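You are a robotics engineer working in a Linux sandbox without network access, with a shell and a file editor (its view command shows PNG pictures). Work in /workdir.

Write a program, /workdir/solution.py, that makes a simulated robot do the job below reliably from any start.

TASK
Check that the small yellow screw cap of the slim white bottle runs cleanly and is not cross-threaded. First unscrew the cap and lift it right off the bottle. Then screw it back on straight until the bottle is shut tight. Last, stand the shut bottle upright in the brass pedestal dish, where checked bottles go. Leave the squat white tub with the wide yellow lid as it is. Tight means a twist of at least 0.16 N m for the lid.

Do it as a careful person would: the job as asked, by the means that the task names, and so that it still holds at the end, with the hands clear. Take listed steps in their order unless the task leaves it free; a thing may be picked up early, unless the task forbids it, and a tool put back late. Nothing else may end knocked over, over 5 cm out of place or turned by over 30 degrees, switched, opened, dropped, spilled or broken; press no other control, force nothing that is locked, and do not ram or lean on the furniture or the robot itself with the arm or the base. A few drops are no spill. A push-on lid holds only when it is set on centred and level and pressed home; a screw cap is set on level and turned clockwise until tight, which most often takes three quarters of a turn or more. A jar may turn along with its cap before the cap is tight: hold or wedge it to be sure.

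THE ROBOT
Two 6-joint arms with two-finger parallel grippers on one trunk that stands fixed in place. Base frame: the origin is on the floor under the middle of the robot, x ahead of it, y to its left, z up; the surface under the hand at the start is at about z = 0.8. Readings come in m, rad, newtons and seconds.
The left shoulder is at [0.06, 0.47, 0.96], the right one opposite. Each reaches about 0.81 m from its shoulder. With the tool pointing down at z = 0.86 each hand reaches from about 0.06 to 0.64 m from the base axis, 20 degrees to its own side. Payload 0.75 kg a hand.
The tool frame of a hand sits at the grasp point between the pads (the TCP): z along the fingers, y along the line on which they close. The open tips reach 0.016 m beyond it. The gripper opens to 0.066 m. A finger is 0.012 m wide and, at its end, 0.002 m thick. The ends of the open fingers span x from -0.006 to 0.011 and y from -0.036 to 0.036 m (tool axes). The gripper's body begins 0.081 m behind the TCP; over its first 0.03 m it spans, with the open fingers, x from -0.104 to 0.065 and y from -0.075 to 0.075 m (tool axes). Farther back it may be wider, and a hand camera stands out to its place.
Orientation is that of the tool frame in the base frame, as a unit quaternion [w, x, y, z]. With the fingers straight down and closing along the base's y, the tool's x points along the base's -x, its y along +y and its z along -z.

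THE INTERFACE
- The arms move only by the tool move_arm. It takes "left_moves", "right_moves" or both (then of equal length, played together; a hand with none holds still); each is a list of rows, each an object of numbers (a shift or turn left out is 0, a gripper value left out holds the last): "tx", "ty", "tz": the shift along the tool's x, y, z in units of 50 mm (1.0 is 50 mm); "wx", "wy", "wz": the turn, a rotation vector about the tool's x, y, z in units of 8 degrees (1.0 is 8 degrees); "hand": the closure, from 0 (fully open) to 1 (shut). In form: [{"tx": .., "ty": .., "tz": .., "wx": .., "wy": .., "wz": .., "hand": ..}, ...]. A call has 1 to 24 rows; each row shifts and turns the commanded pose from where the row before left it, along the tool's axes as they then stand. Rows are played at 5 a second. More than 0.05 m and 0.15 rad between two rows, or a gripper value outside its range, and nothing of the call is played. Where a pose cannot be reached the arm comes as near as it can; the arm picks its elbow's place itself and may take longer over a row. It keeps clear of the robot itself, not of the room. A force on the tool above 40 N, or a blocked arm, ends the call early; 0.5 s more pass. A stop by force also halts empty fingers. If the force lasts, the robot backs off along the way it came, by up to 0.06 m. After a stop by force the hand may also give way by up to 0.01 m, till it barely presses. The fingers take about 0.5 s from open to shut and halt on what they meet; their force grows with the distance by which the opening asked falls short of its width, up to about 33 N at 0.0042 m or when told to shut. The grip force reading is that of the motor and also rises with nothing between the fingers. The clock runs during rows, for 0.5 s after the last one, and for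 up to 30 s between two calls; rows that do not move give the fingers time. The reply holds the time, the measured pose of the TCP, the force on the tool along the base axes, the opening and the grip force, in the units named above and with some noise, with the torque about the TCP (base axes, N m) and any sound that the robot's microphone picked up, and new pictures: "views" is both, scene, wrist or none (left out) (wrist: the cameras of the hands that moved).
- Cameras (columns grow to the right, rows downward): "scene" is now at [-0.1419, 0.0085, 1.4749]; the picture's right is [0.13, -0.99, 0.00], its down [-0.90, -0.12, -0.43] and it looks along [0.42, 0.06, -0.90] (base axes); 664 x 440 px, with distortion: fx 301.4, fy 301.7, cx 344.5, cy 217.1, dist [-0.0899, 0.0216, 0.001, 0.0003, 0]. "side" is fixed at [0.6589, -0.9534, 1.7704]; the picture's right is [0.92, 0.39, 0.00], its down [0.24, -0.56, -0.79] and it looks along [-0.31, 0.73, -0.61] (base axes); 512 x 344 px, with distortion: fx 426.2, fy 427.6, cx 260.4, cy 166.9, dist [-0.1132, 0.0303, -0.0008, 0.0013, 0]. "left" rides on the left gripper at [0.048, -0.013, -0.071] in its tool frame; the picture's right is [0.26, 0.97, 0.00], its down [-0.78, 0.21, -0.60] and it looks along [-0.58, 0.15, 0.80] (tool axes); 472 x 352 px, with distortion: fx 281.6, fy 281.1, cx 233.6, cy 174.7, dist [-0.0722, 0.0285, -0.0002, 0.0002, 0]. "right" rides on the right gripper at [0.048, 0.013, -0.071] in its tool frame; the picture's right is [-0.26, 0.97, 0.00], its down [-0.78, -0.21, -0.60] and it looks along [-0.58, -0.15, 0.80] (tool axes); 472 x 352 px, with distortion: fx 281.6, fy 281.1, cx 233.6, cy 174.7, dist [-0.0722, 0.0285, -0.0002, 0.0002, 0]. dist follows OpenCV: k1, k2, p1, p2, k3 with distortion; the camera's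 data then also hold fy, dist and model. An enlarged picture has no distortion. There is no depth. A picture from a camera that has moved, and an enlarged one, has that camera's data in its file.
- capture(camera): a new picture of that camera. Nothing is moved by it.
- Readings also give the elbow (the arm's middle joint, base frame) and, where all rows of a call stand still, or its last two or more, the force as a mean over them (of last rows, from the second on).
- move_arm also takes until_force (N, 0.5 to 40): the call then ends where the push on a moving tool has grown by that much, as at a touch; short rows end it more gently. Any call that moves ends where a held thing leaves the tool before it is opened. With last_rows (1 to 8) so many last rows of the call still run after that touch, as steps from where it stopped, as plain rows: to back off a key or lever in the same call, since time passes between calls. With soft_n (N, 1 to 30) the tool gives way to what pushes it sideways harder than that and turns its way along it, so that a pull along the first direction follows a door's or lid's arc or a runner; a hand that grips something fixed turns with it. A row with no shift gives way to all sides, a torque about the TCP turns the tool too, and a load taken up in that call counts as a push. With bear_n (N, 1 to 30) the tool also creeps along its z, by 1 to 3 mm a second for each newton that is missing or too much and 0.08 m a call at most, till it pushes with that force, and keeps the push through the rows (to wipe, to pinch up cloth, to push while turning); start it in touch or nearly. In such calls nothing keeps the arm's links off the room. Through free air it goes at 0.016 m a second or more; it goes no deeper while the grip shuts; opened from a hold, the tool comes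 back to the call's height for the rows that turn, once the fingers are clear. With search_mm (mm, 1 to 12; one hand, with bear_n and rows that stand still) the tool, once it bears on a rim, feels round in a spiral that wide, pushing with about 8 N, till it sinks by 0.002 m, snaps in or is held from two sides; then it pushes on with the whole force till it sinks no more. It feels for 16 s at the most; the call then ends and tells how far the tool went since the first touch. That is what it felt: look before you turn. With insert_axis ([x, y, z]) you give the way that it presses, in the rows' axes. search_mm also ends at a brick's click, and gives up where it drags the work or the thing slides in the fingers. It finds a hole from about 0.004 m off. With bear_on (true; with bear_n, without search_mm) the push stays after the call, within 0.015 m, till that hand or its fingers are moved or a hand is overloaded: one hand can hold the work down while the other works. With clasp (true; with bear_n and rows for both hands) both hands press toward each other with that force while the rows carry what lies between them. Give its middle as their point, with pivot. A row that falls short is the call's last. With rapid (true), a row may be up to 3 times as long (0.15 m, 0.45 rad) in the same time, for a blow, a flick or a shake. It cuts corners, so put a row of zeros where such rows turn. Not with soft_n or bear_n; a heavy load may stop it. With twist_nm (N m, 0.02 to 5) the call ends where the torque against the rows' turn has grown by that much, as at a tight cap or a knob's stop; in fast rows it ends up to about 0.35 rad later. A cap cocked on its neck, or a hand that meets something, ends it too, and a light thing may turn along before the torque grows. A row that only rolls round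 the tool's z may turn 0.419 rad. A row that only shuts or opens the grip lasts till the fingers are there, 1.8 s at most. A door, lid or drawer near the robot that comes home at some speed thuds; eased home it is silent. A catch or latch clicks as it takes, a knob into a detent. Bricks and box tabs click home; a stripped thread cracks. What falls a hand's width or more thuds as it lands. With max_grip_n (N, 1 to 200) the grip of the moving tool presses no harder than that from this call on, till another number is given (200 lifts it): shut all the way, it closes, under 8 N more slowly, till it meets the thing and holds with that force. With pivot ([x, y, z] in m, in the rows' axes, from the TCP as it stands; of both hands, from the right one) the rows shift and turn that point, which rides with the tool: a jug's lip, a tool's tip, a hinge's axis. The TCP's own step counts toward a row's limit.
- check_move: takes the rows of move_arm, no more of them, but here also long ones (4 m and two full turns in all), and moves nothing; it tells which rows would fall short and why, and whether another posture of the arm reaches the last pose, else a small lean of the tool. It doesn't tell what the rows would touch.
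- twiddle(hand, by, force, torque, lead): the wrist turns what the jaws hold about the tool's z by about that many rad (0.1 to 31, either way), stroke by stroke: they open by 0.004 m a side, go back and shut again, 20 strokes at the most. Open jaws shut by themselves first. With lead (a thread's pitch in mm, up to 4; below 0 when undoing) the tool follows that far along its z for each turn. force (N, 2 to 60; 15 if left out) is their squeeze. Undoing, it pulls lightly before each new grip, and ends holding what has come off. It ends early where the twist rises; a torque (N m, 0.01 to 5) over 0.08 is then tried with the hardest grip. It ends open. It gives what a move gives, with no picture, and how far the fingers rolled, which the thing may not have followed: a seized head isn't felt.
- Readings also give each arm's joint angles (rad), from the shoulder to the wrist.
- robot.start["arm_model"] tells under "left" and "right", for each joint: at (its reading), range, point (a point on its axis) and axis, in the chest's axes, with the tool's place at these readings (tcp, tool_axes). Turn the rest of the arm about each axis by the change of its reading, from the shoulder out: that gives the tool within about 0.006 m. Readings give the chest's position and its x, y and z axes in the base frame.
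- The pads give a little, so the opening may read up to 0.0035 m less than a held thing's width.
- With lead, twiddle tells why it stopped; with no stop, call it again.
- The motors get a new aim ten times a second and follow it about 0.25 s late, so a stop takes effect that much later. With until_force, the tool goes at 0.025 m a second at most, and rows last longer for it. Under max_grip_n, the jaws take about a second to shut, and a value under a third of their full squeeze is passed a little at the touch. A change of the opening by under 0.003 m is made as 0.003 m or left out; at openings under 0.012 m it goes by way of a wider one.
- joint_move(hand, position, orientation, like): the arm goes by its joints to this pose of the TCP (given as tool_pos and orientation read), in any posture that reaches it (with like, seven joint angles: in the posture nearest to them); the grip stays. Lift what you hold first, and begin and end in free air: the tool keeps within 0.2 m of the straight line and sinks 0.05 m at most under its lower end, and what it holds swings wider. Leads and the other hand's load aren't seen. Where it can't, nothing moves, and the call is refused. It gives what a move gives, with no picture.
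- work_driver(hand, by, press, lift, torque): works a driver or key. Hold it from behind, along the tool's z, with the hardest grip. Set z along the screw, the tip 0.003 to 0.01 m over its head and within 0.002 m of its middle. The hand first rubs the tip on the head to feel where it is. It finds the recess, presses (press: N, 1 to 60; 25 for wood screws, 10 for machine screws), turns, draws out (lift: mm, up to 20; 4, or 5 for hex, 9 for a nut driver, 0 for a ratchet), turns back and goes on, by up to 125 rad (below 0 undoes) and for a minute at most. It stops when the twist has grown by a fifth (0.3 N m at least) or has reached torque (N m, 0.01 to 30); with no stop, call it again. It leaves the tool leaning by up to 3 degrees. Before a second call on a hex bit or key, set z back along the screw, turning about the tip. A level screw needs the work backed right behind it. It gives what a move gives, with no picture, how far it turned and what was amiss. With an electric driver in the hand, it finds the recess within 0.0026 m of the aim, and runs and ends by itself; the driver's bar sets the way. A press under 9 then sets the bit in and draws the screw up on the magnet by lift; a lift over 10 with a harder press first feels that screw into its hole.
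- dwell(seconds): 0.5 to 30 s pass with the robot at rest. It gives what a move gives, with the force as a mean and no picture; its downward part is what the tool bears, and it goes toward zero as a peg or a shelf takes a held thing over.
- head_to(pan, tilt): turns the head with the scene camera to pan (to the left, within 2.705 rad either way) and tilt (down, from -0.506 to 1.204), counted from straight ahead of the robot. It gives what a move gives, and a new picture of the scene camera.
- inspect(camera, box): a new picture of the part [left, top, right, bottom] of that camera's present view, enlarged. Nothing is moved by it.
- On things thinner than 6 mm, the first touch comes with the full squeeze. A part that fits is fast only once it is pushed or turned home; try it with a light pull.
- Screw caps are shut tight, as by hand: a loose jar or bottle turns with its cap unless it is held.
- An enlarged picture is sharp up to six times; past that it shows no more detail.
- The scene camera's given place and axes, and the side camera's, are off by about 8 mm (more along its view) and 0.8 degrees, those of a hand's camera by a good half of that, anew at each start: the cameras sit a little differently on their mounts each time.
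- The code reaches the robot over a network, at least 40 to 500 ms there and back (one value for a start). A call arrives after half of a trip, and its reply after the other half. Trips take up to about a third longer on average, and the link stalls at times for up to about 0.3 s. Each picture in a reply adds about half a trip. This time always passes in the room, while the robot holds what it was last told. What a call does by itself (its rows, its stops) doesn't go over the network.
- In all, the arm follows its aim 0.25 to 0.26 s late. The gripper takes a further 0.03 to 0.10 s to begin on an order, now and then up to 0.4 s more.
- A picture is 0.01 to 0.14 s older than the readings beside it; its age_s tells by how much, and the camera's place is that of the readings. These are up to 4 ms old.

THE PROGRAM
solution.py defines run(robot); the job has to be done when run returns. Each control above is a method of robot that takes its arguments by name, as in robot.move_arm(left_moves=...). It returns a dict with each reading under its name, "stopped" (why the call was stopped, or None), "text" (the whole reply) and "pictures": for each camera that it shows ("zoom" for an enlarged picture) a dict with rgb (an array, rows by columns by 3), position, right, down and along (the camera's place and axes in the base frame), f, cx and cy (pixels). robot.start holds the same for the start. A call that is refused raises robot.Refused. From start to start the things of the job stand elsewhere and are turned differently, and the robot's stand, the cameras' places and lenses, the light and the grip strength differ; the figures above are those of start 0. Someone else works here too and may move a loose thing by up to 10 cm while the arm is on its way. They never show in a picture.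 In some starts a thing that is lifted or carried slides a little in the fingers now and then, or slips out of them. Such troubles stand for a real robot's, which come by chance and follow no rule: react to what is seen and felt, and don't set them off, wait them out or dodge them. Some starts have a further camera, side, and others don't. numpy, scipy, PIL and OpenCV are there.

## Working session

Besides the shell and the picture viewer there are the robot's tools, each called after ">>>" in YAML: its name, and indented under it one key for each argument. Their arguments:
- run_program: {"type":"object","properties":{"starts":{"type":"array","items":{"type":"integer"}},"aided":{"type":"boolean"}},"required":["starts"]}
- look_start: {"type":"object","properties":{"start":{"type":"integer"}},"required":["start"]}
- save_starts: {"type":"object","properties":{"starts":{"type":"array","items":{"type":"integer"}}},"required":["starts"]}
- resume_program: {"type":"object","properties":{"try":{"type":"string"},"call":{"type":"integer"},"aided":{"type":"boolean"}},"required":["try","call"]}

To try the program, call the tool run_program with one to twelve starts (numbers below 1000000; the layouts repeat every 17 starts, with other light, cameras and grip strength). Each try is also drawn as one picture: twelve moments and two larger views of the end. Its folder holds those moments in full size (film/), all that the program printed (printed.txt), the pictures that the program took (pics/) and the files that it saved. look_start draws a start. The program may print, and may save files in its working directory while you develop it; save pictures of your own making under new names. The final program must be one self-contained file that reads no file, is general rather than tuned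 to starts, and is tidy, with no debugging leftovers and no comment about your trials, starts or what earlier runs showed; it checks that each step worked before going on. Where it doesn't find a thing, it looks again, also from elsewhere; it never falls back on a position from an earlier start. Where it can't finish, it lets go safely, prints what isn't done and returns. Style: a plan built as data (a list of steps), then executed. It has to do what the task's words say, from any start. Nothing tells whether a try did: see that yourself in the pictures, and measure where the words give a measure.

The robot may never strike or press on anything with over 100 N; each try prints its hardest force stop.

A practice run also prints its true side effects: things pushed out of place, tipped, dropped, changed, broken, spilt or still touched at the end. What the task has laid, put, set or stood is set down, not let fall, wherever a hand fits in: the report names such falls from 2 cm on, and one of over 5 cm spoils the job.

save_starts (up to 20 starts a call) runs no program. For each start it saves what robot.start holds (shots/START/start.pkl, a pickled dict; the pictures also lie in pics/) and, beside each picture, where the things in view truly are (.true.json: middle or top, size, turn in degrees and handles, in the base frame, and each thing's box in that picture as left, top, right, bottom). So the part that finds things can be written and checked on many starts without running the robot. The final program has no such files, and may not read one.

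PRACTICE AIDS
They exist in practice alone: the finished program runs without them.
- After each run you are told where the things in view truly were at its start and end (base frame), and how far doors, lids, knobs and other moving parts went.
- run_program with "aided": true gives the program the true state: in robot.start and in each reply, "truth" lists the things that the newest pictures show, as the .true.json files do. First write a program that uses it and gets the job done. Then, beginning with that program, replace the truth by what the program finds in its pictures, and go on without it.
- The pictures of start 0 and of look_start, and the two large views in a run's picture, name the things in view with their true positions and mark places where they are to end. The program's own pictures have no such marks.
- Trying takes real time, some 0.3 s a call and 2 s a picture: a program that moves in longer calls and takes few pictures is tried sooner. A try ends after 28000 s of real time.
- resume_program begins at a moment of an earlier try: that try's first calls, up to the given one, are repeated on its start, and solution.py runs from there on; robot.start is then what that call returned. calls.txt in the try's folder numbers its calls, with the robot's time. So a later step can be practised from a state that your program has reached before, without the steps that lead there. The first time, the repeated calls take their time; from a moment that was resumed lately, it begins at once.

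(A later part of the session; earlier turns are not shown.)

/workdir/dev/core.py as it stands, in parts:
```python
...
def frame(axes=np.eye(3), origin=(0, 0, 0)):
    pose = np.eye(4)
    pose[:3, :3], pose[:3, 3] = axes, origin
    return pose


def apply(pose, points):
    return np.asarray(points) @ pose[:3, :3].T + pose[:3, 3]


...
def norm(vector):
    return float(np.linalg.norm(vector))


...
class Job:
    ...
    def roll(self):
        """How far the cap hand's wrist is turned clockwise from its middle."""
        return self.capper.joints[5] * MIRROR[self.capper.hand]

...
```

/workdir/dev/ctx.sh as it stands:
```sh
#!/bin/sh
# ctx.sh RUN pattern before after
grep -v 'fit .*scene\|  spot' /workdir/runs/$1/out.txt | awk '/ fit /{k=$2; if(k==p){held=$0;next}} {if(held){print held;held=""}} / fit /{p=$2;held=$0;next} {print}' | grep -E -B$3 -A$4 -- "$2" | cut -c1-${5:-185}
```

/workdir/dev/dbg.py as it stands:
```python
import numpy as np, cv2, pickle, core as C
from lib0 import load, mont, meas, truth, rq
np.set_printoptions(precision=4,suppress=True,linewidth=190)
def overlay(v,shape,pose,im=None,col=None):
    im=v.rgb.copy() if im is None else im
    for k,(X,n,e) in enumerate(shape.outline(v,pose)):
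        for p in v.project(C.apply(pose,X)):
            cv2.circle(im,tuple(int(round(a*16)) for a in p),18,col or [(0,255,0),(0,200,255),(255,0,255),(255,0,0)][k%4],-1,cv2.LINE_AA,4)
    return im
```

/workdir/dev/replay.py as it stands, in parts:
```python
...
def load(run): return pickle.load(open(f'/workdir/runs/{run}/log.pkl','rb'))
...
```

```bash
cd /workdir/dev; sed -n '/STEP.*unscrew the cap/,/STEP.*lift the cap/p' ../runs/022_start8/out.txt | grep spin | cut -c1-150; python3 - <<'E'
from dbg import *
log=load('022_start8')
for c in (156,158,160,162,163,164,169,186):
    r=log[c-1]['last']
    print(c,np.round(np.array(r['left_tool_pos'])*1e3,1),np.round(r['left_joint angles'],3),r['left_ft_force'],r['right_ft_force'],r['left_gripper_width'])
E
for d in ../runs/022_*; do echo $d $(sed -n '/STEP.*lift the cap/,/STEP.*screw the cap tight/p' $d/out.txt | grep -m1 reach | sed 's/.* B /B /'); done
```

```text
157   spin r t231 p (338 -86 934.2) dp (-2 -2.7 -20.9) q6 2.31 tw -0.07 w26.3 B (338 -88 868) y-16 t0 C (338 -88 929) y12 t0
158   spin r t233 p (338 -86.4 934.9) dp (-1.6 -2.6 -21.6) q6 1.81 tw -0.07 w26.3 B (338 -88 868) y-16 t1 C (339 -89 930) y40 t1
159   spin r t235 p (338.3 -87.1 935.5) dp (-1.3 -2.8 -21.7) q6 1.30 tw -0.04 w26.3 B (339 -88 868) y-16 t1 C (340 -88 930) y69 t1
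160   spin r t237 p (338.9 -88.6 936.2) dp (-1 -3.6 -21.6) q6 0.80 tw -0.06 w26.3 B (339 -87 869) y-16 t2 C (341 -89 931) y97 t2
161   spin r t238 p (339.6 -90.4 937.3) dp (-0.9 -3.9 -21.1) q6 0.29 tw 0.01 w26.3 B (339 -88 869) y-16 t3 C (341 -90 932) y126 t3
162   spin r t240 p (341.4 -91.6 937.8) dp (0.3 -3.2 -21.7) q6 -0.21 tw -0.03 w26.3 B (339 -88 870) y-16 t3 C (342 -90 932) y154 t4
163   spin r t241 p (341.3 -92.8 938.2) dp (-1.6 -3.2 -21.6) q6 -0.32 tw -0.04 w26.2 B (339 -88 870) y-16 t4 C (342 -92 933) y160 t4
176   spin r t264 p (341.6 -91.2 938.1) dp (-2.2 -2.1 -21.6) q6 2.24 tw -0.04 w26.4 B (338 -87 868) y-16 t5 C (341 -92 931) y-169 t5
177   spin r t266 p (341.4 -92.1 939.1) dp (-1.8 -2.9 -21) q6 1.73 tw -0.05 w26.4 B (338 -88 868) y-16 t5 C (341 -93 932) y-141 t6
178   spin r t267 p (341.7 -93.2 940.3) dp (-1.3 -3 -20.8) q6 1.23 tw -0.04 w26.4 B (338 -88 869) y-16 t6 C (342 -93 933) y-112 t6
179   spin r t269 p (342.4 -93.6 942.9) dp (-0.9 -2.3 -19.3) q6 0.72 tw -0.01 w26.4 B (338 -87 868) y-16 t7 C (343 -93 936) y-84 t7
180   spin r t271 p (343.3 -94.2 945) dp (-0.6 -2.4 -19.8) q6 0.22 tw -0.00 w26.4 B (338 -87 868) y-16 t7 C (343 -93 938) y-55 t8
181   spin r t273 p (344.5 -94.6 947.2) dp (-0.2 -2.1 -19.7) q6 -0.29 tw -0.01 w26.9 B (339 -87 868) y-16 t7 C (344 -93 940) y-27 t9
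182   spin r t275 p (344.6 -95 949.7) dp (-1.3 -2 -19.5) q6 -0.79 tw -0.06 w26.4 B (339 -87 868) y-16 t7 C (344 -93 943) y2 t10
183   spin r t277 p (345.5 -94.7 952.2) dp (-0.4 -1.2 -19.5) q6 -1.30 tw -0.03 w26.4 B (339 -87 868) y-16 t6 C (344 -93 946) y31 t11
184   spin r t278 p (346.8 -94.9 955.7) dp (0 -1.6 -18.5) q6 -1.81 tw 0.04 w26.4 B (338 -87 868) y-16 t6 C (345 -94 949) y59 t11
185   spin r t280 p (348.3 -95.7 957.6) dp (0.3 -2.1 -20.2) q6 -2.31 tw 0.01 w26.4 B (338 -87 868) y-16 t6 C (346 -95 951) y87 t11
186   spin r t282 p (349.8 -95 961.1) dp (0.4 -0.5 -18.6) q6 -2.81 tw -0.02 w26.4 B (338 -87 868) y-16 t6 C (348 -95 954) y116 t11
156 [324.4 -96.1 861.9] [ 1.133  0.744  0.     1.745 -0.007 -0.712 -0.075] [0.4, 0.6, 3.7] [-5.9, -7.1, 0.0] 0.0456
158 [325.4 -96.1 863. ] [ 1.131  0.744  0.     1.744 -0.005 -0.714 -0.073] [-1.4, 0.1, 4.9] [-10.4, -13.8, -14.8] 0.0456
160 [326.4 -95.9 863.6] [ 1.129  0.742  0.     1.744 -0.005 -0.716 -0.073] [0.1, 1.4, 3.8] [-10.9, -12.7, -12.3] 0.0456
162 [326.1 -96.1 864.3] [ 1.129  0.742  0.     1.744 -0.007 -0.716 -0.066] [-0.3, -0.3, 4.2] [-7.3, -9.4, -11.3] 0.0456
163 [325.5 -96.7 864.8] [ 1.129  0.742  0.     1.744 -0.012 -0.716 -0.063] [0.1, 0.3, 5.0] [-13.1, -14.4, -15.1] 0.0456
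164 [325.6 -96.7 864.9] [ 1.129  0.742  0.     1.742 -0.012 -0.716 -0.063] [1.0, 0.2, 4.0] [-10.3, -10.6, -6.6] 0.0456
169 [325.4 -95.9 862.3] [ 1.129  0.744  0.     1.744 -0.012 -0.712 -0.07 ] [0.9, -0.8, 3.1] [13.7, 18.5, 1.2] 0.0456
186 [325.6 -95.9 862.2] [ 1.129  0.744  0.     1.744 -0.014 -0.71  -0.07 ] [1.0, -0.2, 4.6] [-7.2, -7.0, -8.0] 0.0456
../runs/022_start1 B (391 98 867) y-67 t0 C (392 98 950) y67 t0
../runs/022_start14
../runs/022_start15 B (387 -185 867) y129 t0 C (388 -184 951) y-109 t2
../runs/022_start16 B (380 -218 867) y-54 t0 C (379 -219 947) y86 t1
../runs/022_start17 B (282 175 867) y172 t1 C (281 174 948) y-49 t2
../runs/022_start19 B (318 -195 867) y-3 t0 C (318 -194 947) y117 t1
../runs/022_start21 B (322 -203 867) y66 t0 C (322 -207 949) y-176 t1
../runs/022_start23 B (393 -120 866) y-30 t0 C (394 -115 949) y92 t0
../runs/022_start27 B (380 -97 867) y44 t0 C (379 -98 947) y166 t1
../runs/022_start28 B (386 125 867) y175 t0 C (387 123 949) y-49 t0
../runs/022_start3 B (441 -147 866) y-134 t0 C (442 -147 951) y-14 t0
../runs/022_start8 B (338 -87 868) y-16 t6 C (349 -93 944) y116 t12
```

```bash
cd /workdir/dev; sh ctx.sh 022_start3 'STEP.*stand it upright' 3 24 165 | grep -v 'spot\|front' | head -42
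```

```text
 held True w46 [351.4 207.3 884. ] tilt [-0.3 0. ] grip at -70.8 true foot-seat [-4. -0.9 24.5] tilt 1 dish [357. 209. 838.]
 foot-seat [-1.6 -0.4 24. ] true foot-seat [-6.1 -0.9 24.5] tilt 1 dish [357. 209. 838.]
STEP 200 stand it upright in the dish t319
202  reach [0.4 -0.8 0.6] l t325 p (353.1 207.5 960.9) dp (-3.1 2.9 -18.3) q6 -0.06 tw -0.05 w45.8 B (355 206 958) y-118 t1 C (356 205 1019) y101 t1
   fit 203 left BOTTLE d [0. -0. 0.] at [353.2 207. 890.1] tilt [0.2 -0. ] [0.98 0.67 0.94]
 held True w46 [353.2 207. 890.7] tilt [0.2 -0. ] grip at -70.8 true foot-seat [-3.1 -1.9 31.5] tilt 1 dish [357. 209. 838.]
213  descend True [1. -1.1 0.8] l t342 p (353.6 207.2 931) dp (0.4 -0.8 1.6) q6 -0.05 tw 0.07 w45.8 B (356 206 928) y-118 t0 C (356 206 989) y101 t0
   fit 217 left BOTTLE d [2.4 2.5 -0.9] at [354.9 206.4 859.2] tilt [1.7 2.9] [0.88 0.83 0.92]
 held True w66 [354.9 206.4 859.8] tilt [1.7 2.9] grip at -71.5 true foot-seat [-2.3 -1.2 0.6] tilt 3 dish [357. 208. 838.]
218  reach [-0.5 0.2 -1. ] l t348 p (356.2 209.8 929.8) dp (-3.8 2.1 -6) q6 -0.02 tw 0.03 w65.8 B (358 209 927) y-117 t3 C (361 211 988) y102 t3
221  grip F32 l t353 p (356.9 209.2 930) dp (-1.7 1.4 -4.6) q6 -0.04 tw -0.09 w46.1 B (358 209 927) y-117 t3 C (361 211 988) y102 t3
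   fit 222 left BOTTLE d [-0.1 -0.3 -0.1] at [354.6 206.4 859.2] tilt [1.7 2.7] [0.93 0.83 0.94]
 held True w46 [354.6 206.4 859.7] tilt [1.7 2.7] grip at -70.9 true foot-seat [-2.3 -1.2 0.6] tilt 3 dish [357. 208. 838.]
224  reach [-0.1 0. -0.5] l t358 p (356 207.9 959.9) dp (-4.4 2.4 -18.9) q6 -0.13 tw 0.07 w46.2 B (358 206 940) y-117 t3 C (360 205 1001) y102 t3
   fit 225 left BOTTLE d [2.9 -3. -3.1] at [352.8 210.8 886.3] tilt [5.1 -4.5] [0.69 0.33 0.37]
 held True w46 [352.8 210.8 886.9] tilt [5.1 -4.5] grip at -73.6 true foot-seat [0.8 -1.9 13.5] tilt 3 dish [356. 209. 838.]
230  descend True [1. -1.5 14.2] l t367 p (353.7 209.8 947.2) dp (2 -3 11) q6 -0.11 tw 0.08 w45.9 B (358 207 928) y-116 t5 C (354 209 989) y103 t5
   fit 234 left BOTTLE d [-5.3 3.3 -8.6] at [354.2 211.4 865. ] tilt [-2.4 -1.5] [0.51 0.58 0.67]
 held True w66 [354.2 211.4 865.6] tilt [-2.4 -1.5] grip at -81.9 true foot-seat [4.6 -1.2 0.1] tilt 8 dish [356. 209. 838.]
STEP 234 take the hands clear t370
237  reach [0.2 -0.4 -0.3] l t376 p (322.2 236.1 972.6) dp (0.8 -0.1 -7) q6 -0.17 tw -0.01 w65.9 B (352 211 926) y-116 t8 C (344 214 987) y103 t8
   >> 238 move_arm ["left hand out of reach, approached as far as the arm can: row 3 (row 3: the arm can't take that pose from this posture; short by 0.004 m and 0.0
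240  parked l t382 p (298.9 498.9 1095.5) dp (-1.1 -1.1 -4.5) q6 -0.13 tw -0.03 w65.9 B (352 211 926) y-116 t8 C (344 214 987) y103 t8
STEP 240 check that it stands there t382
PRINT Could not check that it stands there: the bottle leans in the dish. Trying again.
STEP 243 look at the bench again t384
--
 held True w46 [352.4 208.2 878.9] tilt [-2.8 0.7] grip at -74.7 true foot-seat [-0.7 -4.2 1.6] tilt 3 dish [356. 209. 838.]
 foot-seat [1.3 -0.5 18.9] true foot-seat [-0.7 -4.2 1.6] tilt 3 dish [356. 209. 838.]
STEP 272 stand it upright in the dish t418
273  reach [-0.5 0.6 -2.7] l t421 p (352.2 209.2 962) dp (-3.8 2.8 -7.1) q6 0.06 tw -0.10 w45.9 B (352 208 936) y-112 t1 C (353 208 998) y107 t1
   fit 274 left BOTTLE d [0.3 -0.1 0.6] at [350.1 209.8 887.9] tilt [0.7 -0.5] [0.55 0.62 0.51]
 held True w46 [350.1 209.8 887.9] tilt [0.7 -0.5] grip at -74.1 true foot-seat [-2. -1. 10.5] tilt 1 dish [355. 209. 838.]
279  descend True [6. -2. 17.4] l t430 p (358.4 206.7 951.5) dp (12 -2.8 22.6) q6 0.07 tw -0.01 w45.8 B (358 205 927) y-113 t4 C (362 204 988) y105 t4
   fit 283 left BOTTLE d [-0.3 3.9 -4.3] at [350.8 210.6 873.5] tilt [5. -0.3] [0.69 0.38 0.37]
 held True w66 [350.8 210.6 873.5] tilt [5. -0.3] grip at -78.6 true foot-seat [-1.3 -1.2 0.6] tilt 4 dish [355. 208. 838.]
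284  reach [0.3 -1.5 1.1] l t437 p (356.7 208.8 952.8) dp (-1.1 -1 -10.5) q6 0.07 tw 0.09 w65.8 B (357 209 927) y-113 t4 C (360 211 988) y106 t4
287  grip F32 l t442 p (356.4 211.1 952.8) dp (-1.9 1.8 -5.1) q6 0.06 tw -0.06 w45.9 B (356 209 927) y-113 t4 C (360 211 988) y106 t4
   fit 288 left BOTTLE d [-0.5 0.3 -3. ] at [349. 210.9 870.6] tilt [6. -0.3] [0.68 0.25 0.35]
 held True w46 [349. 210.9 870.6] tilt [6. -0.3] grip at -82.6 true foot-seat [-3.3 -1.2 0.7] tilt 4 dish [355. 208. 838.]
289  reach [-0.2 0.2 -2.1] l t445 p (352.8 211.4 970.4) dp (0.2 1.2 -13) q6 -0.08 tw -0.06 w45.9 B (355 209 945) y-119 t3 C (353 211 1006) y100 t3
   fit 290 left BOTTLE d [0.5 -0.2 4.7] at [352.8 211.2 892.6] tilt [1.4 -0.6] [0.7 0.92 0.22]
```

```bash
cd /workdir/dev; cat > slides.py <<'E'
from dbg import *
import glob,sys,os
from scipy.spatial.transform import Rotation as R
for d in sorted(sum([glob.glob(f'/workdir/runs/{p}_*') for p in sys.argv[1:]],[])):
    if not os.path.exists(d+'/log.pkl'): continue
    log=pickle.load(open(d+'/log.pkl','rb')); prev={}; out=[]
    for i,l in enumerate(log):
        b=[t for t in l['r'].get('truth') or [] if 'micellar' in t['name'] and 'centre' in t and t['size'][2]>.1]
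        if not b: continue
        c=np.array(b[0]['centre'])
        for h in C.HANDS:
            r=l['last']
            if r[h+'_grasp_force']>20 and .015<r[h+'_gripper_width']<.05 and C.norm(c-r[h+'_tool_pos'])<.08:
                z=r[h+'_tool_pos'][2]-c[2]
                if h in prev and abs(z-prev[h][0])>.004 and r[h+'_gripper_width']>.035: out.append(f'{i+1}:{(z-prev[h][0])*1e3:.0f}mm z{prev[h][1]:.3f}>{c[2]:.3f} F{r[h+"_grasp_force"]:.0f} t{b[0]["tilt"]}')
                prev[h]=z,c[2]
            else: prev.pop(h,None)
    if out: print(d.split('/')[-1],out)
E
python3 slides.py 018 019 020 021 022 2>&1 | cut -c1-400
```

```text
018_start3 ['467:4mm z0.927>0.950 F28 t3']
018_start8 ['231:6mm z0.976>0.964 F30 t2']
021_start3 ['467:4mm z0.927>0.950 F28 t3']
022_start3 ['223:17mm z0.927>0.936 F32 t3', '262:28mm z0.927>0.942 F31 t2']
```

```bash
cd /workdir/dev; cat > t2.py <<'E'
from dbg import *
import glob,os
from scipy.spatial.transform import Rotation as R
rows=[]
for d in sorted(glob.glob('/workdir/runs/02[012]_*')+glob.glob('/workdir/runs/018_*')):
    if not os.path.exists(d+'/log.pkl'): continue
    log=pickle.load(open(d+'/log.pkl','rb')); best=(9,); n=0
    for i,l in enumerate(log):
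        r=l['last']
        for h in C.HANDS:
            pose=C.frame(R.from_quat(np.roll(r[h+'_orientation'],-1)).as_matrix(),r[h+'_tool_pos'])
            b=C.apply(pose,C.HAND_BALLS[:,:3])
            room=np.hypot(np.maximum(b[:,0]-.185,0),np.maximum(b[:,2]-.83,0))-C.HAND_BALLS[:,3]
            if room.min()<best[0]: best=(room.min(),i+1,room.argmin()%8,np.round(b[room.argmin()],3))
            if "robot's body" in l['r']['text'] and h+'_moves' in l['kw'] and n<2: n+=1; print('  BODY',d[-12:],i+1,round(room.min(),3),room.argmin()%8,np.round(b[room.argmin()],3),[x for x in l['r']['text'].split('\n') if 'body' in x][0][:200])
    rows.append((round(best[0],3),d[-12:],*best[1:]))
for r in sorted(rows,key=lambda r:r[0])[:8]: print(r)
E
python3 t2.py; grep -h "out of reach" ../runs/02[012]_*/out.txt | sed 's/.*(row [0-9]*: //; s/; short.*//' | cut -c1-120 | sort | uniq -c
```

```text
  BODY /022_start14 89 0.0 4 [ 0.135 -0.011  0.856] left hand out of reach, approached as far as the arm can: row 8 (row 8: the arm would meet the robot's body; short by 0.004 m and 0.035 rad)
  BODY /022_start14 111 0.0 4 [ 0.134 -0.013  0.856] left hand out of reach, approached as far as the arm can: row 8 (row 8: the arm would meet the robot's body; short by 0.005 m and 0.052 rad)
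(np.float64(-0.009), 's/018_start5', 92, np.int64(4), array([ 0.2  , -0.109,  0.839]))
(np.float64(-0.001), '/022_start14', 112, np.int64(4), array([ 0.134, -0.013,  0.855]))
(np.float64(-0.001), '/022_start21', 34, np.int64(4), array([ 0.188, -0.09 ,  0.855]))
(np.float64(0.002), '/018_start14', 210, np.int64(4), array([ 0.211, -0.091,  0.84 ]))
(np.float64(0.002), '/020_start14', 210, np.int64(4), array([ 0.211, -0.091,  0.84 ]))
(np.float64(0.015), '/022_start17', 29, np.int64(4), array([0.22 , 0.006, 0.851]))
(np.float64(0.025), '/022_start19', 105, np.int64(4), array([ 0.228, -0.042,  0.857]))
(np.float64(0.028), 's/022_start8', 62, np.int64(4), array([0.228, 0.019, 0.864]))
      8 the arm can't take that pose from this posture
     11 the arm would meet the robot's body
```

```bash
cd /workdir/dev; python3 - <<'E'
import pickle
s=pickle.load(open('/workdir/shots/0/start.pkl','rb'))
for h in ('left','right'):
    m=s['arm_model'][h]
    j=m['joints'] if 'joints' in m else m
    print(h,[x['range'] for x in j])
E
cat ed.py plantest.py
```

```text
def sub(f,a,b,n=1):
    s=open(f).read(); assert s.count(a)>=1,(f,a); open(f,'w').write(s.replace(a,b) if n==0 else s.replace(a,b,n))
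import sys,json,time; sys.path.insert(0,'/workdir/dev')
from dbg import *
def lay(s):
    T=json.load(open(f'/workdir/shots/{s}/pics/000_scene.true.json'))['things']
    g=lambda k:np.r_[[t for t in T if k in t['name'] and 'centre' in t][0]['centre'][:2],.8]
    return g('bottle'),g('dish'),g('jar')
G=lambda g:'p%d v%d h%d'%(round(np.degrees(g.pitch)),round(np.degrees(g.veer)),g.height*1e3)
def plan(b,d,t,front):
    ob={C.THE_DISH:d,C.THE_TUB:t}; seat=d+C.DISH_SEAT*C.UP; out=''; ok=True
    car=lambda f,tg:C.best_carrier(C.pick_costs(f,ob),tg,ob)
    def room(b,cost_at):
        picks=C.pick_costs(b,ob)
        p=C.cheapest(C.free_places(b,ob,front),lambda p:C.best_carrier(picks,p,ob)[0],cost_at,limit=cost_at(b)-C.MOVING_COST)
        if p is None: return b,''
        c=car(b,p); return p,' MOVE[%.1f %s %s]->(%.2f %.2f)'%(c[0],c[1][0],G(c[2]),*p[:2])
    b,o=room(b,lambda p:C.best_roles(p,ob)[0]+min(car(p,seat)[0],C.MOVING_COST+2)); out+=o
    r=C.best_roles(b,ob); out+=' hold %.1f %s %s'%(r[0],r[1][0],G(r[2]))
    b,o=room(b,lambda p:car(p,seat)[0]); out+=o
    c=car(b,seat); out+=' carry %.1f %s %s'%(c[0],c[1][0],G(c[2]))
    return r[0]<np.inf and c[0]<np.inf,out
if __name__=='__main__':
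  for s in range(17):
    b,d,t=lay(s); t0=time.time(); front={.33:.2,.38:.25,.43:.3,.415:.3}[round(t[0],3)]
    print(s,*plan(b,d,t,front),'%.1fs'%(time.time()-t0))Traceback (most recent call last):
  File "<stdin>", line 6, in <module>
TypeError: string indices must be integers, not 'str'
```

```bash
cd /workdir/dev; python3 - <<'E'
import pickle
s=pickle.load(open('/workdir/shots/0/start.pkl','rb'))
m=s['arm_model']['left']
for k,v in m.items(): print(k, str(v)[:130])
E
```

```text
at [0.17715, -0.16162, 0.0, 1.6797, -0.00035, 1.63345, 0.17453]
range [[-3.05433, 3.05433], [-1.81514, 1.22173], [0.0, 0.0], [0.03491, 3.10669], [-3.05433, 3.05433], [-1.8326, 2.19911], [-3.05433, 3.0
point [[0.06, 0.47, -0.048], [0.06, 0.47, 0.0], [0.06, 0.47, 0.0], [0.0704, 0.4681, 0.3057], [0.2669, 0.4329, 0.3162], [0.3652, 0.4153, 
axis [[0.0, 0.0, -1.0], [0.1763, 0.9843, 0.0], [0.0, 0.0, 0.0], [0.1763, 0.9843, 0.0], [-0.983, 0.176, -0.0526], [0.1762, 0.9843, 0.000
slides [False, False, False, False, False, False, False]
tcp [0.3634, 0.4158, 0.1217]
tool_axes [[-1.0, 0.0019, 0.009], [0.0019, 1.0, 0.002], [-0.009, 0.0021, -1.0]]
```

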